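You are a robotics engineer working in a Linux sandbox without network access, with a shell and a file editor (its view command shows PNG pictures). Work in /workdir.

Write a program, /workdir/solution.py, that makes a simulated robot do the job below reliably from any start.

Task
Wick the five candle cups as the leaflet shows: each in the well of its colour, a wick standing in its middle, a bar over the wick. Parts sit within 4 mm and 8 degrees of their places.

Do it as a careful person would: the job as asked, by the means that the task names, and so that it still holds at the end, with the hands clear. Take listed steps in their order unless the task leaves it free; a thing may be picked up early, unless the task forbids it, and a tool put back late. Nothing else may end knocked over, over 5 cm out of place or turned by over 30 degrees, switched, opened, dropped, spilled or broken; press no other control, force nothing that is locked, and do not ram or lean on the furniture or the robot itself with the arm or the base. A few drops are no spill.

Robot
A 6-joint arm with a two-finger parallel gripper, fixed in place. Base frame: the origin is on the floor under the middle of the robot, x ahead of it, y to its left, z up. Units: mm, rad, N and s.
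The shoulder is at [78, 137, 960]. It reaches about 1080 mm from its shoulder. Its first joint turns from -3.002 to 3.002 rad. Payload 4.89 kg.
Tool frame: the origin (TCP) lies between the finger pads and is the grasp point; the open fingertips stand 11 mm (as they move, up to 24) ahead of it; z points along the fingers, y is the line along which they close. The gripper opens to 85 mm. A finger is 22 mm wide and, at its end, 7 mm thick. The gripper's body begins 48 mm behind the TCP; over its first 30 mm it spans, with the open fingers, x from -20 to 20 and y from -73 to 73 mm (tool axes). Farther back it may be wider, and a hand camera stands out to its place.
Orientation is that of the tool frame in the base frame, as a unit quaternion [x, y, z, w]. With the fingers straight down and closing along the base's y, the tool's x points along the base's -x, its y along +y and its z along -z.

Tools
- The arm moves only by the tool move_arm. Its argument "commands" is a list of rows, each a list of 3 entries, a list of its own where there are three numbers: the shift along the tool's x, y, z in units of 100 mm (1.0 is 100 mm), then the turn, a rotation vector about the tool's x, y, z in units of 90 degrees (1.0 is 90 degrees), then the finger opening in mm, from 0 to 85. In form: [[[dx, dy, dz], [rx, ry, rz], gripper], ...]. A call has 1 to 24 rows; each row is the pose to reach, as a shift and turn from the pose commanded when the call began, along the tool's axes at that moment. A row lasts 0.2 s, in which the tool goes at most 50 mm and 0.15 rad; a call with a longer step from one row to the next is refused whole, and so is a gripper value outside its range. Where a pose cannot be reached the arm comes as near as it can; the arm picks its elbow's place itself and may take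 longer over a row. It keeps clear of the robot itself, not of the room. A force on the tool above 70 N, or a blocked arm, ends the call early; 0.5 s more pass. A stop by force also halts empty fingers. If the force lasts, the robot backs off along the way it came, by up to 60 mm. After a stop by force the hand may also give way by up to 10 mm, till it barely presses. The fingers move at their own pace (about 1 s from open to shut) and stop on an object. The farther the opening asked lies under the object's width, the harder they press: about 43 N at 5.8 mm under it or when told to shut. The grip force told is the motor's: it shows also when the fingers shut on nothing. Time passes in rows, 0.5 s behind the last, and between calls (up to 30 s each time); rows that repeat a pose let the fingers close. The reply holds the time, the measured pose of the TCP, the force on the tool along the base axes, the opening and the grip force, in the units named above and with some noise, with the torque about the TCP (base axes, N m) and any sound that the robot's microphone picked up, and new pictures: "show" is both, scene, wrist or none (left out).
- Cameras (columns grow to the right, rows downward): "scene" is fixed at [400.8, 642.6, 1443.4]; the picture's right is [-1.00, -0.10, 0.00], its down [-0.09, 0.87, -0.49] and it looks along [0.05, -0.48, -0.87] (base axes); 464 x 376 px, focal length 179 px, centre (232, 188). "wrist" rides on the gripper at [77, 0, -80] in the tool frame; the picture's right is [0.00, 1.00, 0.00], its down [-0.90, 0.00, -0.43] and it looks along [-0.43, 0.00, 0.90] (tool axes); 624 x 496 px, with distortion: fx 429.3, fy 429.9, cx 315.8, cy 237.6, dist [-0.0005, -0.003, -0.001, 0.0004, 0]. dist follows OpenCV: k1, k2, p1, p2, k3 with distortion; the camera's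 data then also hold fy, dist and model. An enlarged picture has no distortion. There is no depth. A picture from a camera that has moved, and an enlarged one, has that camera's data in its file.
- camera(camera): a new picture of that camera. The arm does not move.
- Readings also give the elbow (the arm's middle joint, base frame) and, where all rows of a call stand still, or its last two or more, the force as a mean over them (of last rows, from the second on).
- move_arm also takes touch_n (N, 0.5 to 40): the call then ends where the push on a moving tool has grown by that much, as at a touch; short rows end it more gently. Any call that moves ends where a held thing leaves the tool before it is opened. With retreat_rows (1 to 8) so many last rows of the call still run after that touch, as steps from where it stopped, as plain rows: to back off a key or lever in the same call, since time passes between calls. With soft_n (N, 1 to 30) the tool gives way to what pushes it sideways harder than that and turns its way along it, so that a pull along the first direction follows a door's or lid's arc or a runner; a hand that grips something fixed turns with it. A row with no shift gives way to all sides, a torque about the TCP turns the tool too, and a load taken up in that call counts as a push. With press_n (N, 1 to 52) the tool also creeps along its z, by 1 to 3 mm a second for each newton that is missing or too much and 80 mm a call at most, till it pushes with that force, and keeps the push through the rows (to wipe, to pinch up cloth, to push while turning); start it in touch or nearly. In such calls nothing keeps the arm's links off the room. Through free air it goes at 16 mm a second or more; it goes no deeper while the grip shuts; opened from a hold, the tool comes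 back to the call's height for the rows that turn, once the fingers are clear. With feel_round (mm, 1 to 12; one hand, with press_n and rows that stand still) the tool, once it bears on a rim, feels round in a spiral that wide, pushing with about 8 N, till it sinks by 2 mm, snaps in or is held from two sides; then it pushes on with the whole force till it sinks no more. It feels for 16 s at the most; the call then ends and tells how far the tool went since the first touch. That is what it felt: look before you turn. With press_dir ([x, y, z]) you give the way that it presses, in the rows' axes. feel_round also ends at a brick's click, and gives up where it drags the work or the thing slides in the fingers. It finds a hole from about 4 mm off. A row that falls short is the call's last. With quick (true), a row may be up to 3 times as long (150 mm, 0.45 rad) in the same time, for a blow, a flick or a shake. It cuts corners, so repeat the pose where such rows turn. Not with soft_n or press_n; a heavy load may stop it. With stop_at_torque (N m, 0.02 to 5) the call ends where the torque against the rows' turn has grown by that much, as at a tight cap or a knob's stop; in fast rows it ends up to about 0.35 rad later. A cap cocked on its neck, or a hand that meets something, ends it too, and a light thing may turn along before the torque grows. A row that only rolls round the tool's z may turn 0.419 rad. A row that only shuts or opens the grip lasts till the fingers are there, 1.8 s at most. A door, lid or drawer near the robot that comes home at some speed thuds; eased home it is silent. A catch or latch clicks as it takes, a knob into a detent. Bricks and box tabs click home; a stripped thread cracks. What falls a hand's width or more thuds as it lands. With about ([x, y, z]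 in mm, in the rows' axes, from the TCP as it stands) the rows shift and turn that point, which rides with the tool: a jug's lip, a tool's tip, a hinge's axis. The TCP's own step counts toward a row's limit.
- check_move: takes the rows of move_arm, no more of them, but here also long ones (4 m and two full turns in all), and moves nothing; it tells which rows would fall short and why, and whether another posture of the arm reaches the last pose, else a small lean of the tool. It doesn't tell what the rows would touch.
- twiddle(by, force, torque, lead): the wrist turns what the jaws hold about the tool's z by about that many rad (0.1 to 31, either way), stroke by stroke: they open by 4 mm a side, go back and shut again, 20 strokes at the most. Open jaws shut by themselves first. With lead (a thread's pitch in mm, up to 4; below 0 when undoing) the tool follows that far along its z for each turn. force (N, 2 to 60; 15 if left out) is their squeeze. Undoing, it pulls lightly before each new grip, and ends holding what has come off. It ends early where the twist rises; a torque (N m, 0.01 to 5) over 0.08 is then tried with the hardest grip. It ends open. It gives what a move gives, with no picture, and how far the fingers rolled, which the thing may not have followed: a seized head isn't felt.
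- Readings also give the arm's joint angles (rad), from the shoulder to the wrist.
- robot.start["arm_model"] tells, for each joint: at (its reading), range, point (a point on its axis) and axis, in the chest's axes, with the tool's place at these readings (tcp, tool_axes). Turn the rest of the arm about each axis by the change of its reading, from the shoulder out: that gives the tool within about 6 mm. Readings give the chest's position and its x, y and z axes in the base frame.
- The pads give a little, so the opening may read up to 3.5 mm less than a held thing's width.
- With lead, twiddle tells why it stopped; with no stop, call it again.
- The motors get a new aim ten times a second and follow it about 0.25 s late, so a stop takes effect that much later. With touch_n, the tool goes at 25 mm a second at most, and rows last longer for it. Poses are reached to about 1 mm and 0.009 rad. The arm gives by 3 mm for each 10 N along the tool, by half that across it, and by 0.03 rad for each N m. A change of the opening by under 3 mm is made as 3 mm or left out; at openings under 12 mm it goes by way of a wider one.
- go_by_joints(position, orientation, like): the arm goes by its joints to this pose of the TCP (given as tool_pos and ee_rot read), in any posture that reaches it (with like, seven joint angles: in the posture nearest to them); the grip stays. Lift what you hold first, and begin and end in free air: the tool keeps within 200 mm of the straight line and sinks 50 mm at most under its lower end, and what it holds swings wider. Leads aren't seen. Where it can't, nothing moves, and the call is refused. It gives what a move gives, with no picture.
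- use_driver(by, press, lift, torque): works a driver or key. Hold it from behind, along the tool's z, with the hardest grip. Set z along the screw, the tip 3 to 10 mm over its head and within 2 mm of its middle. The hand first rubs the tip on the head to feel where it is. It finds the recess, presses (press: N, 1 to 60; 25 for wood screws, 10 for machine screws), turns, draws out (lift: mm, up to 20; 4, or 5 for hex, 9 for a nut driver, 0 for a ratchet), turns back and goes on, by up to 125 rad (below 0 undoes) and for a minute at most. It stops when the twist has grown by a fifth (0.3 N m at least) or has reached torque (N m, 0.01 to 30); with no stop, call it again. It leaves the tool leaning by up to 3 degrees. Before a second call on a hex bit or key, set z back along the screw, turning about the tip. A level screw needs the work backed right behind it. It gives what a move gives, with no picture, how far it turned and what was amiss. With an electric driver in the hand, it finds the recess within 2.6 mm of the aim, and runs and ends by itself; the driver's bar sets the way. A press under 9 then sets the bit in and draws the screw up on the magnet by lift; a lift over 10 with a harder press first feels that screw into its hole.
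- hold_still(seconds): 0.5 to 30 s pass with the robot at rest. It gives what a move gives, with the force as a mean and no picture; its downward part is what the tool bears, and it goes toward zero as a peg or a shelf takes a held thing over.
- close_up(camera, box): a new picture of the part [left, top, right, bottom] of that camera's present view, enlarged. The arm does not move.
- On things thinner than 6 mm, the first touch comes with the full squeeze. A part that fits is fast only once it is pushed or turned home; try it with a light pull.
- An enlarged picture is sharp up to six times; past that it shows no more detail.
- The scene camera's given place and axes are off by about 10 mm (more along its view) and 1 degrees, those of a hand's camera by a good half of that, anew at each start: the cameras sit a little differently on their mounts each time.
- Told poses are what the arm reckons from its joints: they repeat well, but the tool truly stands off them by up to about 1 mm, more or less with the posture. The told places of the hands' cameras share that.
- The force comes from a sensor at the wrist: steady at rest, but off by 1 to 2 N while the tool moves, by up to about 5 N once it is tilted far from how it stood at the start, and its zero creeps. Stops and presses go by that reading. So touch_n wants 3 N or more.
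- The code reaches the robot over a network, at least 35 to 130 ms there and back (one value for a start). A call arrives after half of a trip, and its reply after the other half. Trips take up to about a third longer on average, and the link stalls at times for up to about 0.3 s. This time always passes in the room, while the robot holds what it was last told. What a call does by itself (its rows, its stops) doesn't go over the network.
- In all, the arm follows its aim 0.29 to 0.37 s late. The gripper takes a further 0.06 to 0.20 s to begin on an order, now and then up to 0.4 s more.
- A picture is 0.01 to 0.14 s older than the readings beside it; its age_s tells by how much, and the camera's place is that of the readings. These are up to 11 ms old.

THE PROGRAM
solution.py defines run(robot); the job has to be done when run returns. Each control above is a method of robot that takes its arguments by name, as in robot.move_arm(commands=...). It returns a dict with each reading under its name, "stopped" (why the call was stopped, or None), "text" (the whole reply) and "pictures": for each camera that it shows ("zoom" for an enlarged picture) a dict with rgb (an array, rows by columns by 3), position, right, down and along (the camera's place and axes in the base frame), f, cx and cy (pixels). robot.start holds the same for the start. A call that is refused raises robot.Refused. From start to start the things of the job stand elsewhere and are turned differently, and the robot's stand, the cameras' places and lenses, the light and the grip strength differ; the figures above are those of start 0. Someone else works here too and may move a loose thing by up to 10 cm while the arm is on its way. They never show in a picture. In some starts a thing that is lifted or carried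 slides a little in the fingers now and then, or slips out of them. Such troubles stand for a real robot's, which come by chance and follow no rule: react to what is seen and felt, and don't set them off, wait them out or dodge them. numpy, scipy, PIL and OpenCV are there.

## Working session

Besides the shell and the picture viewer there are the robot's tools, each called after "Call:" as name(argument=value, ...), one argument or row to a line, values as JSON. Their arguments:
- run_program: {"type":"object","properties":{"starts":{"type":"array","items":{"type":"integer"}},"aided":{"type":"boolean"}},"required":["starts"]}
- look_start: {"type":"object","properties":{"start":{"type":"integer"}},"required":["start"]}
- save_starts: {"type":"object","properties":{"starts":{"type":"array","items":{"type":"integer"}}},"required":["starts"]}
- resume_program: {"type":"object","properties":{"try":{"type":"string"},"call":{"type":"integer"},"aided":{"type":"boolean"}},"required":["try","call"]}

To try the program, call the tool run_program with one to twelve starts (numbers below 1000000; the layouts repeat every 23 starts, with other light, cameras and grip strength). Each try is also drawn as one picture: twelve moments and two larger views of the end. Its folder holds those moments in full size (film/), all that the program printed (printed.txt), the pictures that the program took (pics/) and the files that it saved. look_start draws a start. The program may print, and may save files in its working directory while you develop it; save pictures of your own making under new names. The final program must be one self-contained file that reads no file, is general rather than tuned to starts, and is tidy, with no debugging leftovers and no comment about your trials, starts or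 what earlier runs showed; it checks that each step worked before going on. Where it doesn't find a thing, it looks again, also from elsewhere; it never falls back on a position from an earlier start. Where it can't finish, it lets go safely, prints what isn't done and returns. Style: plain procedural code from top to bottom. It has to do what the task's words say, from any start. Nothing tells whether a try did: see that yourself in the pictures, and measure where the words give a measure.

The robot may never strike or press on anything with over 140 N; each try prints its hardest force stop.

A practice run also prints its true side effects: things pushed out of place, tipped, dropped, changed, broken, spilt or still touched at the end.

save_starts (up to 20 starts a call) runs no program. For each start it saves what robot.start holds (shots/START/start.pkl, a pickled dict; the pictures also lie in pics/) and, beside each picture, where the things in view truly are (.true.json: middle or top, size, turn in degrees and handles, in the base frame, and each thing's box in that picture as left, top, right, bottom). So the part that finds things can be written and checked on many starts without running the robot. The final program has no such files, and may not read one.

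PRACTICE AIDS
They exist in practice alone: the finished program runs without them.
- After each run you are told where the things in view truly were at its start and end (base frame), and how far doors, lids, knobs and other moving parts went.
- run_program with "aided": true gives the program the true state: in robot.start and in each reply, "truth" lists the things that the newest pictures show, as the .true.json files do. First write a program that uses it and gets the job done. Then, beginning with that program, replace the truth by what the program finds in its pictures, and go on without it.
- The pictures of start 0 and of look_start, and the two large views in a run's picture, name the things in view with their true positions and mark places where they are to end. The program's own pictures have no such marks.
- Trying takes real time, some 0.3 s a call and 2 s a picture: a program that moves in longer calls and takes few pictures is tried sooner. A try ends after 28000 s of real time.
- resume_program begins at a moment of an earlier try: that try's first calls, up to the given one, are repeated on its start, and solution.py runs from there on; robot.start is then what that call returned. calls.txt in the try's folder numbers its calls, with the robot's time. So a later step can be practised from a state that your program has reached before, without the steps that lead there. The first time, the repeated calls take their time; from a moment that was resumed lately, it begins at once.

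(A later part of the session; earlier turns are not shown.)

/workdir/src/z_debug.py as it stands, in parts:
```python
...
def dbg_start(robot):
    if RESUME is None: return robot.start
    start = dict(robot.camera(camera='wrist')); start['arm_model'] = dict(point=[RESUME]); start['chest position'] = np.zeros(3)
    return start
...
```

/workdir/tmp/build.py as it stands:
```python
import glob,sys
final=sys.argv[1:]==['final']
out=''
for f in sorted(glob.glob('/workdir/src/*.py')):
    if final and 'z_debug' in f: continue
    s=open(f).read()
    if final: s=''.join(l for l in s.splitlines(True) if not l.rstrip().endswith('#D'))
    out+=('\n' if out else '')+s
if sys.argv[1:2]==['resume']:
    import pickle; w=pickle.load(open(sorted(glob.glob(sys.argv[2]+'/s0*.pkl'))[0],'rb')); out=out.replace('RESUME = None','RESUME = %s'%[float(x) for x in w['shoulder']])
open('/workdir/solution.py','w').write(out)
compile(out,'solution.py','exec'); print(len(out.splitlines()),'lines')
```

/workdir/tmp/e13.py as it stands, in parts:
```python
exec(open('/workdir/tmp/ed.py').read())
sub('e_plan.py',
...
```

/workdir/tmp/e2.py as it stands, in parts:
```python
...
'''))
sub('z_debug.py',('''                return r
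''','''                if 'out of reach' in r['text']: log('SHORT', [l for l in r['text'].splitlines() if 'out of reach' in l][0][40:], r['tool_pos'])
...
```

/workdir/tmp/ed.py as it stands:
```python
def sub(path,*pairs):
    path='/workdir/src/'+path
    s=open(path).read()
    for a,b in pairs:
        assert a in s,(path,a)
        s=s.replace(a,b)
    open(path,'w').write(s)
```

```bash
cd /workdir; python - <<'E'
exec(open('/workdir/tmp/ed.py').read())
sub('z_debug.py',("dict(robot.camera(camera='wrist'))","dict(robot.move_arm(commands=[[[0, 0, 0], [0, 0, 0], 85]] * 3, show='wrist'))"))
E
python tmp/build.py resume runs/025_start135
```

```text
1933 lines
```

Call:
resume_program(
  try="025_start135",
  call=23,
)

```text
start 135: the program ran to its end; ended at 744 s after 254 calls; force stops 0; side effects: none; picture: runs/029_start135/film.png
truly, at the start (base frame, mm): pouring jig middle [405.0, 684.0, 762.0], turned 0.0 degrees; candle cup middle [44.0, 420.0, 773.0], turned -130.0 degrees; tabbed wick middle [572.0, 378.0, 746.0], turned -4.0 degrees; centring bar middle [655.0, 570.0, 763.0], turned 0.0 degrees; candle cup middle [126.0, 523.0, 776.0], turned -173.0 degrees; tabbed wick middle [645.0, 457.0, 789.0], turned 0.0 degrees; centring bar middle [755.0, 570.0, 763.0], turned 0.0 degrees; candle cup middle [46.0, 639.0, 776.0], turned -100.0 degrees; tabbed wick middle [705.0, 457.0, 789.0], turned 0.0 degrees; centring bar middle [685.0, 607.0, 761.0], turned 17.0 degrees; candle cup middle [45.0, 544.0, 776.0], turned 121.0 degrees; tabbed wick middle [615.0, 512.0, 789.0], turned 0.0 degrees; centring bar middle [795.0, 683.0, 760.0], turned -14.0 degrees; candle cup middle [380.0, 514.0, 776.0], turned -59.0 degrees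; tabbed wick middle [675.0, 512.0, 789.0], turned 0.0 degrees; centring bar middle [717.0, 690.0, 755.0], turned 91.0 degrees
truly, at the end (base frame, mm): pouring jig middle [405.0, 684.0, 762.0], turned 0.0 degrees; candle cup middle [260.0, 692.0, 790.0], turned -135.0 degrees; tabbed wick middle [549.0, 692.0, 809.0], turned -94.0 degrees; centring bar middle [260.0, 692.0, 820.0], turned 90.0 degrees; candle cup middle [333.0, 691.0, 790.0], turned 176.0 degrees; tabbed wick middle [405.0, 692.0, 809.0], turned 20.0 degrees; centring bar middle [404.0, 691.0, 820.0], turned 90.0 degrees; candle cup middle [405.0, 691.0, 790.0], turned -160.0 degrees; tabbed wick middle [478.0, 692.0, 809.0], turned 35.0 degrees; centring bar middle [333.0, 691.0, 820.0], turned 90.0 degrees; candle cup middle [478.0, 692.0, 790.0], turned 61.0 degrees; tabbed wick middle [260.0, 692.0, 809.0], turned 30.0 degrees; centring bar middle [549.0, 692.0, 820.0], turned 91.0 degrees; candle cup middle [549.0, 692.0, 790.0], turned -79.0 degrees; tabbed wick middle [332.0, 692.0, 809.0], turned 30.0 degrees; centring bar middle [478.0, 692.0, 820.0], turned 90.0 degrees
Looking again: the arm doesn't get at a cup this way
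Looking again: the arm doesn't get at a cup this way
Looking again: stopped in row 4: the held thing left the tool; the commanded pose is now the measured one
Looking again: stopped in row 4: the held thing left the tool; the commanded pose is now the measured one
end t=744 undone []
```

```bash
cd /workdir; grep -v ' stock \|parts:\|in cup\|   well\|mouth vote' runs/029_start135/log.txt | cut -c1-170 | grep -n "cup\|TROUBLE" | head -70
```

```text
2:  17   172s pick cup [-33.9 359.8 765.3] tilt 90 -> well 0 None cost 30 grip 55/73 lean 30 askew [0. 0. 0.]
3:  18   178s     pick cup mark 0.72 d [ 0.   0.8 -0.1] rot [-3.2 -0.8 -0. ] 
4:  19   178s TROUBLE [-21.3 356.8 826.2] the arm doesn't get at a cup this way
5:  23   190s pick cup [126.2 521.9 777.2] tilt 0 -> well 1 1 cost 0 grip 52/70 lean 0 askew [0. 0. 0.]
6:  24   193s     pick cup mark 0.84 d [0.4 0.5 0. ] rot [0. 0. 0.] 
8:  28   201s     hold cup mark 0.79 d [ 0.   0.5 -1.4] rot [0.2 0.  0. ] 
11:  33   210s     left cup mark 0.81 d [-0.2 -0.5  0. ] rot [ 0.1  0.  -0. ] 
12:  33   210s pick cup [ 46.1 638.  777.2] tilt 0 -> well 2 2 cost 0 grip 52/70 lean 0 askew [0. 0. 0.]
13:  34   213s     pick cup mark 0.74 d [0.5 0.2 0. ] rot [0. 0. 0.] 
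15:  38   222s     hold cup mark 0.73 d [ 0.5  0.6 -1.6] rot [ 0.1  0.1 -0. ] 
18:  43   230s     left cup mark 0.74 d [-0.1 -0.5  0. ] rot [0.1 0.  0. ] 
19:  43   230s pick cup [ 45.  543.1 777.2] tilt 0 -> well 3 3 cost 0 grip 52/70 lean 0 askew [0. 0. 0.]
20:  44   234s     pick cup mark 0.83 d [0.4 0.1 0. ] rot [0. 0. 0.] 
22:  48   243s     hold cup mark 0.70 d [ 0.4  0.4 -1.5] rot [ 0.2 -0.   0. ] 
25:  53   252s     left cup mark 0.77 d [ 0.7 -0.2  0. ] rot [ 0.1 -0.  -0. ] 
26:  53   252s pick cup [380.3 512.8 777.2] tilt 0 -> well 4 4 cost 0 grip 52/70 lean 0 askew [0. 0. 0.]
27:  54   255s     pick cup mark 0.77 d [ 0.3 -0.   0. ] rot [ 0.  0. -0.] 
29:  58   263s     hold cup mark 0.76 d [ 0.6  0.5 -0.7] rot [ 0.5 -0.1 -0. ] 
32:  63   272s     left cup mark 0.79 d [ 0.7 -0.3  0. ] rot [0.1 0.  0. ] 
33:  64   276s pick cup [-33.8 359.9 763.2] tilt 90 -> well 0 None cost 30 grip 55/73 lean 30 askew [0. 0. 0.]
34:  66   283s     pick cup mark 0.79 d [ 0.8 -0.2  0. ] rot [ 0.  -0.8 -0. ] 
35:  67   283s TROUBLE [-20.1 355.9 823.6] the arm doesn't get at a cup this way
36:  72   299s pick cup [-33.9 359.9 763.5] tilt 90 -> well 0 None cost 45 grip 55/73 lean 50 askew [0. 0. 0.]
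37:  73   304s     pick cup mark 0.75 d [ 0.5 -0.1  0. ] rot [-0.8 -1.1  0. ] 
39:  78   317s     hold cup mark 0.70 d [ 0.5 -1.3  1.7] rot [ 0.3 -1.  -0. ] 
40:  87   344s pick cup [164.9 490.1 775.2] tilt 88 -> well 0 0 cost 40 grip 52/70 lean 43 askew [0. 0. 0.]
41:  89   352s     pick cup mark 0.73 d [ 1.5 -0.1  0. ] rot [-0.7  1.5 -0. ] 
43:  94   365s     hold cup mark 0.88 d [ 1.1  1.1 -0.3] rot [ 0.2  0.5 -0. ] 
46:  99   373s     left cup mark 0.71 d [-0.4 -1.2 -0. ] rot [-0.2  0.1  0. ] 
51: 108   401s     target cup mark 0.71 d [-0.4 -0.6  0. ] rot [0. 0. 0.] 
59: 119   421s TROUBLE [675.4 511.1 951.4] stopped in row 4: the held thing left the tool; the commanded pose is now the measured one
64: 129   449s     target cup mark 0.68 d [-0.4 -0.5  0. ] rot [ 0.  0. -0.] 
72: 140   472s     target cup mark 0.73 d [-0.2 -0.6  0. ] rot [ 0.  0. -0.] 
80: 151   492s TROUBLE [705.3 456.2 951.7] stopped in row 4: the held thing left the tool; the commanded pose is now the measured one
85: 161   520s     target cup mark 0.70 d [0.5 0.2 0. ] rot [ 0. -0.  0.] 
97: 185   583s     target cup mark 0.73 d [ 0.3 -0.3  0. ] rot [0. 0. 0.] 
105: 200   623s     target cup mark 0.79 d [-0.9  0.1  0. ] rot [0. 0. 0.] 
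113: 211   650s     target cup mark 0.70 d [-0.2 -0.4  0. ] rot [0. 0. 0.] 
121: 222   676s     target cup mark 0.64 d [-0.2 -0.3  0. ] rot [0. 0. 0.] 
129: 233   700s     target cup mark 0.65 d [ 0.9 -0.2  0. ] rot [ 0. -0.  0.] 
137: 243   721s     target cup mark 0.60 d [0.6 0.7 0. ] rot [-0. -0. -0.] 
```

```bash
cd /workdir; cat src/d_motion.py
```

```text
# ---------------------------------------------------------------- the arm's reach and the room around the hand

ARM_REACH = 815
ARM_FOLDED = 165
ROLL_LIMIT = 2.9
TRAVEL_HEIGHT = 88


class Trouble(Exception):
    """A step didn't go as expected."""


def wrist_joints(world, position, pointing):
    """The middles of the wrist's three joints for this place and direction of the tool."""
    third = position - 242 * pointing
    x, y, _ = third - world.shoulder
    swing = np.arctan2(y, x) - np.arcsin(min(1, 133.5 / np.hypot(x, y)))
    side = np.array([-np.sin(swing), np.cos(swing), 0])
    second = third - 100 * unit(np.cross(pointing, side))
    return second - 133.5 * side, second, third


def reach_left(world, tool, nearest=-np.inf):
    """How far the wrist is from the end of the arm's reach, and from a least distance to the stand.

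    That distance grows where the wrist gets lower than the shoulder.
    """
    wrist = wrist_joints(world, tool[:3, 3], tool[:3, 2])[0] - world.shoulder
    return min(ARM_REACH - norm(wrist), norm(wrist[:2]) - nearest + min(0, wrist[2] + 40) / 2)


def roll_of(world, tool):
    """The angle of the arm's last joint at this pose."""
    _, second, third = wrist_joints(world, tool[:3, 3], tool[:3, 2])
    x, y, _ = (third - second) @ tool[:3, :3]
    return np.arctan2(y, -x)


def rolled(world, position, pointing, roll):
    """The tool's pose with this place, direction and angle of the last joint."""
    _, second, third = wrist_joints(world, position, pointing)
    y = np.cross(third - second, pointing) / 100
    return frame(np.c_[np.cross(y, pointing), y, pointing], position) @ turn(Z, np.degrees(roll))


def pointing_down(yaw, pitch=0):
    return turn(Z, yaw) @ turn(Y, 180 + pitch)


def lean(tool):
    return angle(tool[:3, 2], -Z)


def way_out(tool):
    """The steepest direction in which the hand can leave without brushing what lies between the pads."""
    return unit(Z - tool[2, 1] * tool[:3, 1])


def backed_off(tool, height):
    return shift(*way_out(tool) * height / way_out(tool)[2]) @ tool


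@lru_cache(maxsize=None)
def hand_balls(gap):
    """Balls (place in the tool's frame, radius) that make up the fingers, the body and the camera."""
    def filled(low, high, step, radius):
        points = grid(*[np.linspace(a, b, int(np.ceil((b - a) / step)) + 1) for a, b in zip(low, high)])
        return np.c_[points, np.full(len(points), radius)]

    finger = np.vstack([filled(*box, step, radius)
                        for box, step, radius in zip(finger_boxes(gap), (4, 6, 8, 11), (0, 0, 1, 3))])
    camera = filled((-16, -14, -17), (16, 14, -5), 11, 9)
    camera[:, :3] = carry(frame(CAMERA_AXES, CAMERA_PLACE), camera[:, :3])
    return np.vstack([finger, finger * (1, -1, 1, 1), camera, filled((-16, -40, -80), (16, 40, -54), 11, 6),
                      filled((30, 0, -120), (70, 0, -110), 20, 20), filled((0, 0, -200), (0, 0, -115), 20, 46),
                      filled((-50, -24, -135), (-50, 24, -95), 20, 16)])


def arm_balls(world, tool, gap):
    balls = hand_balls(round(gap))
    first, second, third = wrist_joints(world, tool[:3, 3], tool[:3, 2])
    wrist = np.vstack([third - 30 * tool[:3, 2], np.linspace(third, second, 4), np.linspace(second, first, 5)])
    return np.vstack([carry(tool, balls[:, :3]), wrist]), np.r_[balls[:, 3], np.full(len(wrist), 66)]


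def crowding(world, bodies, tool, gap):
    """A cost for how near the hand comes to these solids; infinite if it meets one or the ground."""
    points, radii = arm_balls(world, tool, gap)
    if (points[:, 2] - radii - ground(world, points)).min() < 0:
        return np.inf
    cost = 0
    for body in bodies:
        if body.margin > 10 or (gap_to(body, points[::7]) - radii[::7]).min() < 50:
            spare = (gap_to(body, points) - radii).min() - body.margin
            if spare < 0:
                return np.inf
            cost = max(cost, max(0, body.comfort - spare) ** 2 / 3)
    return cost


def underside(world, tool):
    """The level of the lowest point of the hand and of what it holds."""
    points, radii = arm_balls(world, tool, world.opening)
    level = (points[:, 2] - radii).min()
    return min(level, extent(world.held.kind, tool @ world.in_hand)[0]) if world.held else level


# ---------------------------------------------------------------- moving

def take_reply(world, reply):
    """Note the readings; with a picture, give its view. The camera's pose is the finer reading."""
    world.reply, world.gap, view = reply, reply["finger_gap"], None
    world.tool = frame(Rotation.from_quat(reply["ee_rot"]).as_matrix(), reply["tool_pos"] + world.offset)
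    if "wrist" in (reply.get("pictures") or {}):
        view = make_view(reply["pictures"]["wrist"], world.gap, world.mount, world.camera_place)
        world.offset = view.tool[:3, 3] - reply["tool_pos"]
        world.tool = view.tool
    return view


def in_steps(start, poses, step):
    """The poses with as many more between them as the limits of a row ask for."""
    path = []
    for pose in poses:
        change = twist_of(inv(start) @ pose)
        count = int(max(norm(change[:3]) / step, norm(change[3:]) / 0.14)) + 1
        path += [start @ twist(change * (k + 1) / count) for k in range(count)]
        start = pose
    return path


def as_commands(world, poses):
    changes = [twist_of(inv(world.tool) @ pose) for pose in poses]
    return [[list(change[:3] / 100), list(change[3:] / (np.pi / 2)), world.opening] for change in changes]


def can_pass(world, poses):
    """Whether the robot says that the arm gets through these poses from where it is."""
    return "would fall short" not in world.robot.check_move(commands=as_commands(world, poses))["text"]


def is_at(world, pose, leeway):
    return distance(world.tool, pose) < leeway and angle(world.tool[:3, 2], pose[:3, 2]) < leeway / 2


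def move(world, poses, step=45, picture=False, **options):
    """Go through the poses, until a call is stopped or falls short; gives the view from the end if asked."""
    view, done = None, 0
    while done < len(poses):
        rows, last = [], world.tool
        while done < len(poses) and len(rows) < 24:
            path = in_steps(last, [poses[done]], step)
            if len(rows) + len(path) <= 24:
                done += 1
            rows += path[:24 - len(rows)]
            last = rows[-1]
        show = {"show": "wrist"} if picture and done == len(poses) else {}
        view = take_reply(world, world.robot.move_arm(commands=as_commands(world, rows), **options, **show))
        if not is_at(world, last, 4.5) and 'touch_n' not in options and not world.reply['stopped']: log('  LAG %.1f %.1f' % (distance(world.tool, last), angle(world.tool[:3, 2], last[:3, 2]))) #D
        if world.reply["stopped"] or not is_at(world, last, 16):
            break
    return view


def move_freely(world, poses, step=45, picture=False):
    """Move where nothing should be met; before a picture, let the arm come to rest."""
    view = move(world, poses + poses[-1:] * (2 if picture else 0), step, picture)
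    if world.reply["stopped"]:
        raise Trouble(world.reply["stopped"])
    if not is_at(world, poses[-1], 7):
        raise Trouble("the arm falls short")
    return view


def feel_down(world, poses, force):
    """Move until something is touched, and tell by how much the last pose's height was missed."""
    move(world, poses, step=20, touch_n=force)
    return world.tool[2, 3] - poses[-1][2, 3]


def set_opening(world, opening):
    world.opening = float(np.clip(opening, 0, 85))
    move(world, [world.tool])


def holds(world, width):
    """Whether the fingers' opening tells of something this wide between them."""
    return max(width - 4.5, 1.5) < world.gap < width + 3


def let_go(world):
    world.held = None
    set_opening(world, world.hold.opening)


def within_reach(world, tool):
    """The pose, drawn toward the robot if it lies at the end of the arm's reach."""
    inward = unit((world.shoulder - tool[:3, 3]) * (1, 1, 0))
    return shift(*1.2 * max(0, 5 - reach_left(world, tool)) * inward) @ tool


def aloft(world, tool, extra=0):
    """The pose, raised if need be until the hand and its load pass over everything on the table."""
    rise = max(0, world.jig[2, 3] + TRAVEL_HEIGHT - underside(world, tool)) + extra
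    return within_reach(world, backed_off(tool, rise))


def swing(world, start, end):
    """Poses from one to another, with the last joint turning within its range."""
    rolls = roll_of(world, start), roll_of(world, end)
    count = int(max(distance(start, end) / 43, abs(rolls[1] - rolls[0]) / 0.125,
                    angle(start[:3, 2], end[:3, 2]) / 7)) + 1
    return [rolled(world, start[:3, 3] * (1 - k) + end[:3, 3] * k, unit(start[:3, 2] * (1 - k) + end[:3, 2] * k),
                   rolls[0] * (1 - k) + rolls[1] * k) for k in np.arange(1, count + 1) / count]


def back_off(world):
    """After a trouble: open the fingers if they have lost their load, and rise; upright, if the wrist is stuck."""
    if world.held and (not holds(world, world.hold.width) or "left the tool" in (world.reply["stopped"] or "")):
        let_go(world)
    clear = aloft(world, world.tool)
    move(world, [clear], step=25)
    if not world.reply["stopped"] and not is_at(world, clear, 7):
        upright = aloft(world, rolled(world, clear[:3, 3], -Z, roll_of(world, clear)))
        move(world, swing(world, world.tool, upright), touch_n=10)


def travel(world, goal):
    """Go up, across and down to a pose, and give the view from there.

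    Where the direct way is barred, the hand goes by way of the room before the board.
    """
    start, end = aloft(world, world.tool), aloft(world, goal)
    middle = carry(world.board, (np.clip(carry(inv(world.board), (start + end)[:3, 3] / 2)[0], -150, 150), -120, 160))
    hub = rolled(world, middle, -Z, (roll_of(world, start) + roll_of(world, end)) / 2)
    for stops in ([start, end], [start, hub, end]):
        path = [aloft(world, pose) for a, b in zip(stops, stops[1:]) for pose in swing(world, a, b)]
        if all(crowding(world, surroundings(world), pose, world.opening) < np.inf for pose in path):
            break
    rise = [start, start] if distance(start, world.tool) > 5 else []
    sink = [end, goal] if distance(end, goal) > 1 else []
    return move_freely(world, rise + path + sink, picture=True)
```

```bash
cd /workdir; sed -n 141,280p src/a_shapes.py; cat src/b_vision.py
```

```text
def leaflet_edges():
    sheet = turn(X, 90 - LEAFLET_LEAN)
    edges = rectangle(Y * LEAFLET_SIZE[1] / 2, *LEAFLET_SIZE, 8)
    return carry(sheet, edges.reshape(-1, 4, 3)).reshape(edges.shape)


def finger_edges():
    """The light strips and the pads' rims of the fully open fingers, in the tool's frame."""
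    ends = [((11, 44.15, -24), (11, 44.15, 4)), ((11, 49.25, -24), (11, 49.25, 4)),
            ((11, 44.7, -26.2), (11, 48.6, -26.2)), ((9.7, 44.2, 9.7), (9.7, 48, 9.7)),
            ((-11, 42.6, -20), (-11, 42.6, 4)), ((-6, 42.6, 11), (6, 42.6, 11))]
    return np.vstack([line(a * side, b * side, X, step=norm(a - b) / 8)
                      for a, b in np.array(ends) for side in ((1, 1, 1), (1, -1, 1))])


EDGES = {
    "jig": np.vstack([rectangle(np.zeros(3), *JIG_SIZE[:2], 8)]
                     + [rectangle(label, 60, 20, 6) for label in LABELS]
                     + [ring(well, 26.65, 24, up=1) for well in WELLS]),
    "board": np.vstack([rectangle(np.zeros(3), *BOARD_SIZE[:2], 12)]
                       + [rectangle(rail + 6 * Z, *RAIL_SIZE[:2], 16) for rail in RAILS]),
    "leaflet": leaflet_edges(),
    "fingers": finger_edges(),
    "cup": np.vstack([ring(26.9 * Z, 25.7, 36, up=1, out=1), ring(-26.9 * Z, 25.7, 36, up=-1, out=1)]),
    "wick": np.vstack([ring(-39.5 * Z, 9.9, 20, up=up) for up in (1, -1)]),
    "bar": bar_edges(),
}
CUP_LIP = ring(26.9 * Z, 22.5, 36, out=1)
CUP_LINING = ring(22.5 * Z, 22.4, 36, out=-1)


def outline(kind, eye):
    """The edges that show from the point eye, in the thing's own frame."""
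    edges = [EDGES[kind]]
    if kind in ("cup", "wick"):
        radius, low, high = (26, -25, 25) if kind == "cup" else (ROD_RADIUS, -33, 38)
        toward = unit(eye * (1, 1, 0))
        side = np.cross(Z, toward)
        sine = radius / max(norm(eye[:2]), radius)
        if sine < 0.9:
            for sign in (1, -1):
                foot = radius * (sine * toward + sign * np.sqrt(1 - sine ** 2) * side)
                edges.append(line(foot + low * Z, foot + high * Z, unit(eye)))
        if kind == "cup" and eye[2] > 40:
            edges += [CUP_LIP, CUP_LINING]
        if kind == "wick":
            end = 38.6 * Z + 1.4 * np.cross(unit(eye - 40 * Z), side)
            edges.append(line(end - 0.4 * side, end + 0.4 * side, unit(eye), step=0.2))
    edges = np.vstack(edges)
    sight = eye - edges[:, :3]
    return edges[((sight * edges[:, 6:9]).sum(1) > 0) | ((sight * edges[:, 9:]).sum(1) > 0)]


def fingertip(gap):
    """How far the fingertips stand ahead of the TCP at this opening."""
    return np.interp(gap, (0, 16, 35, 52, 66, 85), (23.8, 24.1, 22.9, 20.5, 17.2, 11))


def finger_boxes(gap):
    """Lowest and highest corners of boxes around the finger on the tool's +y side."""
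    half, tip = gap / 2, fingertip(gap)
    return [((-11, half, tip - 38), (11, half + 7, tip)),
            ((-7.5, half + 7, tip - 38), (7.5, half + 13, tip - 9)),
            ((-14, half + 1, tip - 62), (14, half + 19, tip - 36)),
            ((-20, half + 12, tip - 85), (20, half + 31 + 0.2 * (85 - gap), tip - 44))]


def extent(kind, pose):
    """The lowest and the highest level of a part."""
    heights = carry(pose, np.vstack([EDGES[kind][:, :3], HALF_HEIGHT[kind] * Z]))[:, 2]
    return heights.min(), heights.max()


# ---------------------------------------------------------------- solids

def solid(pose, half, radius=0.0, wall=0.0, margin=1.5, comfort=8.0):
    """A box, widened by a radius around its z; with a wall's thickness, only its sides.

    The hand has to stay `margin` away from it, and would rather stay `comfort` farther.
    """
    return Record(inverse=inv(pose), half=np.array(half, float), radius=radius, wall=wall,
                  margin=margin, comfort=comfort)


def gap_to(body, points):
    """How far these points lie outside a solid."""
    beyond = abs(carry(body.inverse, points)) - body.half
    x, y, z = beyond[..., 0], beyond[..., 1], beyond[..., 2]
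    side = np.hypot(np.maximum(x, 0), np.maximum(y, 0)) + np.minimum(np.maximum(x, y), 0) - body.radius
    if body.wall:
        side = abs(side + body.wall / 2) - body.wall / 2
    return np.hypot(np.maximum(side, 0), np.maximum(z, 0)) + np.minimum(np.maximum(side, z), 0)


def part_solids(kind, pose):
    if kind == "cup":
        return [solid(pose, (0, 0, 27.5), 26, wall=3.7), solid(pose @ shift(0, 0, -25), (0, 0, 2.5), 26)]
    if kind == "wick":
        return [solid(pose, (0, 0, 40), ROD_RADIUS, margin=6), solid(pose @ shift(0, 0, -39), (0, 0, 1), 10)]
    return [solid(pose @ shift(0, 0, 2), (33, 8, 4))]


def surroundings(world):
    """The leaflet behind the board, the wall with what hangs on it, and the tray beside the board."""
    half = np.array((LEAFLET_SIZE[0] / 2 + 5, 30, LEAFLET_SIZE[1] / 2))
    return [solid(world.leaflet @ turn(X, -LEAFLET_LEAN) @ shift(0, *half[1:]), half, margin=18),
            solid(world.board @ shift(0, 420, 0), (2000, 100, 2000), margin=20),
            solid(world.board @ shift(-620, -180, 0), (150, 260, 102), margin=12)]


def among(part, parts):
    return any(part is other for other in parts)


def obstacles(world, *ignored):
    """The solids of everything that stands on the table, but for the ignored parts."""
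    bodies = [solid(world.jig @ shift(0, 0, -JIG_SIZE[2] / 2), np.array(JIG_SIZE) / 2)]
    bodies += [solid(world.board @ shift(*rail), np.array(RAIL_SIZE) / 2, margin=1, comfort=4)
               for rail in RAILS]
    for part in world.parts:
        if not among(part, ignored):
            bodies += part_solids(part.kind, part.pose)
    return bodies + surroundings(world)


def close_to(bodies, point, radius):
    return [body for body in bodies if gap_to(body, point) < radius]


def ground(world, points):
    """The height of the table, the board or the jig under these points."""
    points = np.asarray(points, float)
    heights = np.full(points.shape[:-1], world.board[2, 3] - BOARD_SIZE[2])
    for pose, size in ((world.board, BOARD_SIZE), (world.jig, JIG_SIZE)):
        inside = (abs(carry(inv(pose), points)[..., :2]) < np.array(size[:2]) / 2).all(-1)
        heights = np.where(inside, pose[2, 3], heights)
    return heights

# ---------------------------------------------------------------- pictures

def told_place(reply):
    """The camera's told place in the tool's frame; differences within the readings' noise don't count."""
    place = Rotation.from_quat(reply["ee_rot"]).inv().apply(
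        np.subtract(reply["pictures"]["wrist"]["position"], reply["tool_pos"]))
    return np.where(abs(place - CAMERA_PLACE) < (1.3, 1.3, 0.6), CAMERA_PLACE, place)


def make_view(picture, gap, mount, place=CAMERA_PLACE):
    """An undistorted picture with its edge strengths and the camera's corrected pose."""
    lens = np.array([[picture["f"], 0, picture["cx"]],
                     [0, picture.get("fy", picture["f"]), picture["cy"]], [0, 0, 1]])
    rgb = cv2.undistort(picture["rgb"], lens, np.array(picture.get("dist", np.zeros(5))))
    smooth = cv2.GaussianBlur(rgb.astype(np.float32), (0, 0), 0.7)
    gx, gy = cv2.Sobel(smooth, -1, 1, 0) / 8, cv2.Sobel(smooth, -1, 0, 1) / 8
    axes = Rotation.from_matrix(np.c_[picture["right"], picture["down"], picture["along"]])
    told = frame(axes.as_matrix(), picture["position"])
    view = Record(lens=lens, rgb=np.uint8(smooth + 0.5), gap=gap, told=told, spread={}, screens=[],
                  tool=told @ inv(frame(CAMERA_AXES, place)),
                  tensor=np.dstack([(gx * gx).sum(2), (gx * gy).sum(2), (gy * gy).sum(2)]))
    set_mount(view, mount)
    return view


def set_mount(view, mount):
    """Correct the camera's pose and mark the pixels that the fingers leave free."""
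    view.camera = view.told @ mount
    view.free = np.zeros(view.rgb.shape[:2], np.uint8)
    view.free[4:-4, 4:-4] = 1
    for (low, high), side in itertools.product(finger_boxes(view.gap), (1, -1)):
        corners = project(view, carry(view.tool, grid(*zip(low, high)) * (1, side, 1)))
        cv2.fillConvexPoly(view.free, cv2.convexHull(corners.astype(np.int32)), 0)
    view.free = cv2.erode(view.free, np.ones((5, 5), np.uint8))


def project(view, points):
    rays = (points - view.camera[:3, 3]) @ (view.camera[:3, :3] @ view.lens.T)
    return rays[..., :2] / np.maximum(rays[..., 2:], 1)


def on_level(view, pixels, height):
    """Where the rays through these pixels meet the level plane at this height."""
    rays = np.c_[pixels, np.ones(len(pixels))] @ inv(view.lens).T @ view.camera[:3, :3].T
    return view.camera[:3, 3] + rays * (height - view.camera[2, 3]) / np.minimum(rays[:, 2:], -0.05)


def sample(image, pixels, mode=cv2.INTER_LINEAR):
    maps = np.atleast_2d(pixels[..., 0]), np.atleast_2d(pixels[..., 1])
    values = cv2.remap(image, maps[0].astype(np.float32), maps[1].astype(np.float32), mode)
    return values.reshape(pixels.shape[:-1] + image.shape[2:])


def in_sight(view, points):
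    return sample(view.free, project(view, points), cv2.INTER_NEAREST) > 0


def hue_and_saturation(rgb):
    hsv = cv2.cvtColor(np.float32(rgb).reshape(-1, 1, 3), cv2.COLOR_RGB2HSV).reshape(np.shape(rgb))
    return hsv[..., 0], hsv[..., 1]


def hue_gap(a, b):
    return abs((a - b + 180) % 360 - 180)


def colour_at(views, points):
    """The median colour of those of the points that the views show."""
    seen = np.vstack([sample(view.rgb, project(view, points))[in_sight(view, points) & unscreened(view, points)]
                      for view in views])
    return np.median(seen, axis=0) if len(seen) else np.zeros(3)


# ---------------------------------------------------------------- fitting outlines to pictures

LOOSE = (10, 10, 10, 0.5, 0.5, 0.5)
FLAT = (20, 20, 0.01, 1e-5, 1e-5, 0.5)
TIED = (1, 1, 0.05, 0.003, 0.003, 0.003)
SIGHT_STEPS = np.r_[3:110:3, 120:260:20]
LEAST_SHARE = {"cup": 0.25, "wick": 0.25, "bar": 0.42, "jig": 0.1, "board": 0.1, "leaflet": 0.1}


def screened(views, bodies, point, radius=45):
    """The views, with those solids noted in them that may hide what lies around a point."""
    copies = []
    for view in views:
        sight = point + SIGHT_STEPS[:, None] * unit(view.camera[:3, 3] - point)
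        screens = [body for body in bodies if gap_to(body, sight).min() < radius]
        copies.append(Record(**{**vars(view), "screens": screens}))
    return copies


def unscreened(view, points):
    sights = points[:, None] + SIGHT_STEPS[:, None] * unit(view.camera[:3, 3] - points)[:, None]
    return np.all([np.ones(len(points))] + [gap_to(body, sights).min(1) > 0.3 for body in view.screens], axis=0)


def drawn(view, kind, pose):
    """The outline's points that no solid hides, their pixels and normals, and the count of all."""
    edges = outline(kind, carry(inv(pose), view.camera[:3, 3]))
    total = len(edges)
    if view.screens:
        edges = edges[unscreened(view, carry(pose, edges[:, :3]))]
    points = carry(pose, edges[:, :3])
    pixels = project(view, points)
    along = unit(project(view, points + 0.1 * edges[:, 3:6] @ pose[:3, :3].T) - pixels)
    return points, pixels, along[:, ::-1] * (-1, 1), total


def strength(tensor, normal):
    """How much steeper the picture is across a line with this normal than along it."""
    nx, ny = normal[..., 0], normal[..., 1]
    across = tensor[..., 0] * nx * nx + 2 * tensor[..., 1] * nx * ny + tensor[..., 2] * ny * ny
    along = tensor[..., 0] + tensor[..., 2] - across
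    return np.maximum(np.sqrt(np.maximum(across, 0)) - np.sqrt(np.maximum(along, 0)), 0)


def evidence(steepness):
    return steepness ** 2 / (steepness ** 2 + 16)


def match(view, kind, pose, reach):
    """For each outline point in sight: the picture's edge within reach (pixels) across it."""
    points, pixels, normals, total = drawn(view, kind, pose)
    if kind != "fingers" and len(points):
        keep = in_sight(view, points)
        points, pixels, normals = points[keep], pixels[keep], normals[keep]
    if len(points) < 6:
        return None
    steps = span(reach + 0.5, 0.5)
    tensor = sample(view.tensor, pixels[:, None] + steps[:, None] * normals[:, None], cv2.INTER_CUBIC)
    profile = strength(tensor, normals[:, None])
    before, here, after = profile[:, :-2], profile[:, 1:-1], profile[:, 2:]
    merit = (here >= before) * (here > after) * evidence(here) * here ** 0.25
    best = np.arange(len(points)), np.argmax(merit * np.exp(-(steps[1:-1] / reach) ** 2), axis=1)
    bend = np.minimum(before[best] - 2 * here[best] + after[best], -1e-6)
    offset = steps[1:-1][best[1]] + np.clip(0.25 * (before[best] - after[best]) / bend, -0.25, 0.25)
    weight, leeway = evidence(here[best]) * (merit[best] > 0), max(0.9, 190 / distance(view.camera, pose))
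    return Record(points=points, pixels=pixels, normals=normals, offset=offset, weight=weight,
                  support=weight * np.exp(-0.5 * (offset / leeway) ** 2), share=len(points) / total)


def equations(view, found, reach, about):
    """Weighted rows that tell how a twist in the frame `about` moves the outline onto the edges."""
    rays = (found.points - view.camera[:3, 3]) @ view.camera[:3, :3]
    slope = found.normals * np.diag(view.lens)[:2] / rays[:, 2:]
    pull = np.c_[slope, -(slope * rays[:, :2]).sum(1) / rays[:, 2]] @ view.camera[:3, :3].T @ about[:3, :3]
    weight = np.sqrt(found.weight / (1 + (3 * found.offset / reach) ** 2))
    rows = np.c_[pull, np.cross(carry(inv(about), found.points), pull)]
    return rows * weight[:, None], found.offset * weight


def fit(views, kind, pose, reaches=(5, 5, 4, 3, 2, 2), slack=LOOSE):
    """Draw a pose onto the pictures' edges; slack (mm and rad, base axes) ties it to where it began."""
    prior = pose
    stiffness = np.diag(1 / np.array(slack)) @ np.kron(np.eye(2), pose[:3, :3])
    for reach in reaches:
        rows, sides = [stiffness], [stiffness @ twist_of(inv(pose) @ prior)]
        for view in views:
            found = match(view, kind, pose, reach)
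            if found:
                row, side = equations(view, found, reach, pose)
                rows.append(row)
                sides.append(side)
        pose = pose @ twist(np.linalg.lstsq(np.vstack(rows), np.concatenate(sides), rcond=None)[0])
    return pose


def agreement(view, kind, pose):
    """The part of the outline that lies on edges of the picture; None if too little is in sight."""
    found = match(view, kind, pose, 3)
    return found.support.mean() if found and found.share >= LEAST_SHARE[kind] else None


def score(views, kind, pose, least=1):
    """The mean agreement of the views, without the worst third, in which the thing may be hidden."""
    marks = sorted((m for m in (agreement(view, kind, pose) for view in views) if m is not None),
                   reverse=True)
    return np.mean(marks[:len(marks) - len(marks) // 3]) if len(marks) >= least else 0.0


def coarse_tensor(view, blur):
    """Edge directions with evened-out strength, spread by so many pixels."""
    if blur not in view.spread:
        view.spread.clear()
        power = view.tensor[..., :1] + view.tensor[..., 2:]
        even = view.tensor / (power + 30)
        ridge = np.dstack([even[..., 0] - even[..., 2], 2 * even[..., 1]])
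        view.spread[blur] = cv2.GaussianBlur(ridge, (0, 0), blur) * (0.5 + 0.5 * blur)
    return view.spread[blur]


def sweep(views, kind, pose, offsets, blur):
    """The best of many shifts (base axes) of a pose, with a rough mark for it."""
    total, count = np.zeros(len(offsets)), np.full(len(offsets), 20.0)
    for view in views:
        points, _, normals, _ = drawn(view, kind, pose)
        if len(points) == 0:
            continue
        doubled = np.c_[normals[:, 0] ** 2 - normals[:, 1] ** 2, 2 * normals[:, 0] * normals[:, 1]]
        for batch in np.array_split(np.arange(len(offsets)), len(offsets) // 300 + 1):
            pixels = project(view, points + offsets[batch, None])
            marks = np.clip(np.einsum("ijk,jk->ij", sample(coarse_tensor(view, blur), pixels), doubled), 0, 1)
            free = np.ones_like(marks) if kind == "fingers" else sample(view.free, pixels, cv2.INTER_NEAREST)
            total[batch] += (marks * free).sum(1)
            count[batch] += free.sum(1)
    best = np.argmax(total / count)
    return shift(*offsets[best]) @ pose, total[best] / count[best]


def best_fit(views, kind, guesses, offsets, blur, tries=3, least=1, slack=LOOSE):
    """Sweep every guess, fit the most promising ones, and give the best pose with its score."""
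    swept = sorted((sweep(views, kind, guess, offsets, blur) for guess in guesses),
                   key=lambda pair: -pair[1])
    reaches = (2 * blur + 2, 2 * blur + 1, 4, 3, 3, 2, 2)
    poses = [fit(views, kind, pose, reaches, slack=slack) for pose, _ in swept[:tries]]
    return max(((pose, score(views, kind, pose, least)) for pose in poses), key=lambda pair: pair[1])


# ---------------------------------------------------------------- the jig, the camera's mount, the board

def spot_jig(view):
    """A rough pose of the jig from its row of coloured labels, or None."""
    hue, saturation = hue_and_saturation(view.rgb)
    blobs = []
    for low, high in ((44, 70), (80, 170), (190, 245), (250, 310), (315, 368)):
        mask = (hue_gap(hue, (low + high) / 2) < (high - low) / 2) & (saturation > 0.22) & (view.free > 0)
        mask = cv2.morphologyEx(np.uint8(mask), cv2.MORPH_OPEN, np.ones((7, 7), np.uint8))
        _, _, stats, centres = cv2.connectedComponentsWithStats(mask)
        blobs += [(low, centre) for centre, area in zip(centres[1:], stats[1:, 4]) if 200 < area < 6000]
    eye, guesses = view.camera[:3, 3], []
    spots = [(colour, on_level(view, [centre], eye[2] - 1)[0] - eye) for colour, centre in blobs]
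    for (colour, a), (other, b) in itertools.permutations(spots, 2):
        drop = 72 / norm(b - a)
        if colour == other or not 250 < drop < 650:
            continue
        for k in range(4):
            guess = shift(*(eye + drop * a)) @ turn(Z, heading(b - a)) @ shift(*-LABELS[k])
            near = {c for c, spot in spots
                    if norm(carry(guess, LABELS) - eye - drop * spot, axis=1).min() < 12}
            if len(near) >= 3:
                guesses.append(guess)
    if not guesses:
        return None
    offsets = grid(span(6, 3), span(6, 3), span(12, 6))
    pose, mark = best_fit([view], "jig", guesses, offsets, 3, tries=5, slack=(20, 20, 20, 0.02, 0.02, 0.5))
    return pose if mark > 0.4 else None


def centre_on_fingers(views):
    """A shift of the camera's mount that lets the open fingers' outline fall on them."""
    riding = [Record(**{**vars(view), "camera": inv(view.tool) @ view.told}) for view in views[:5]]
    axes, pose = riding[0].camera[:3, :3], np.eye(4)
    for offsets, blur in ((grid(span(14, 1), span(14, 1), span(32, 2)), 2.5),
                          (grid(span(2, 0.4), span(2, 0.4), span(4, 0.8)), 1)):
        pose, _ = sweep(riding, "fingers", pose, offsets @ axes.T, blur)
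    return shift(*(-pose[:3, 3] @ axes))


def calibrate(views, jig):
    """The camera's true pose relative to its told one, from the fingers and the jig, and the jig."""
    mount = centre_on_fingers(views)
    for view in views:
        set_mount(view, mount)
    jig, _ = sweep(views, "jig", jig, grid(span(12, 3), span(12, 3), span(24, 3)), 4)
    for reach in (10, 10, 8, 6, 4, 3, 3, 2, 2, 2):
        rows, sides = [np.diag([0.01] * 3 + [1] * 3 + [0.05] * 3 + [20] * 3)], [np.zeros(12)]
        for view in views:
            found = match(view, "jig", jig, reach)
            if found:
                row, side = equations(view, found, reach, jig)
                rows.append(np.c_[row, -equations(view, found, reach, view.camera)[0]])
                sides.append(side)
            row, side = equations(view, match(view, "fingers", view.tool, 3), 3, view.camera)
            rows.append(np.c_[0 * row, -row])
            sides.append(side)
        step = np.linalg.lstsq(np.vstack(rows), np.concatenate(sides), rcond=None)[0]
        jig, mount = jig @ twist(step[:6]), mount @ twist(step[6:])
        for view in views:
            set_mount(view, mount)
    return mount, shift(*jig[:3, 3]) @ turn(Z, heading(jig[:3, 0]))


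def facing_robot(jig):
    """The jig's frame, turned so that its y points away from the robot."""
    return jig if jig[:2, 1] @ jig[:2, 3] > 0 else jig @ turn(Z, 180)


def find_board(views, jig):
    guesses = [facing_robot(jig) @ shift(0, -100, -JIG_SIZE[2]) @ turn(Z, yaw) for yaw in span(8, 2)]
    pose, _ = best_fit(views, "board", guesses, grid(span(120, 8), span(120, 8), [0]), 4, slack=FLAT)
    return shift(*pose[:3, 3]) @ turn(Z, heading(pose[:3, 0]))


def behind(board):
    """The middle of the strip along the board's far edge, where the leaflet is looked for."""
    return board @ shift(0, BOARD_SIZE[1] / 2 + 15, 5 - BOARD_SIZE[2])


def find_leaflet(views, board):
    guesses = [behind(board) @ turn(Z, yaw) for yaw in span(10, 2)]
    offsets = grid(span(200, 8), span(40, 8), [0]) @ board[:3, :3].T
    return best_fit(views, "leaflet", guesses, offsets, 4, slack=FLAT)[0]


def label_colours(views, jig):
    patch = grid(span(20, 10), span(5, 5), [0])
    return np.array([colour_at(views, carry(jig, label + patch)) for label in LABELS])
```

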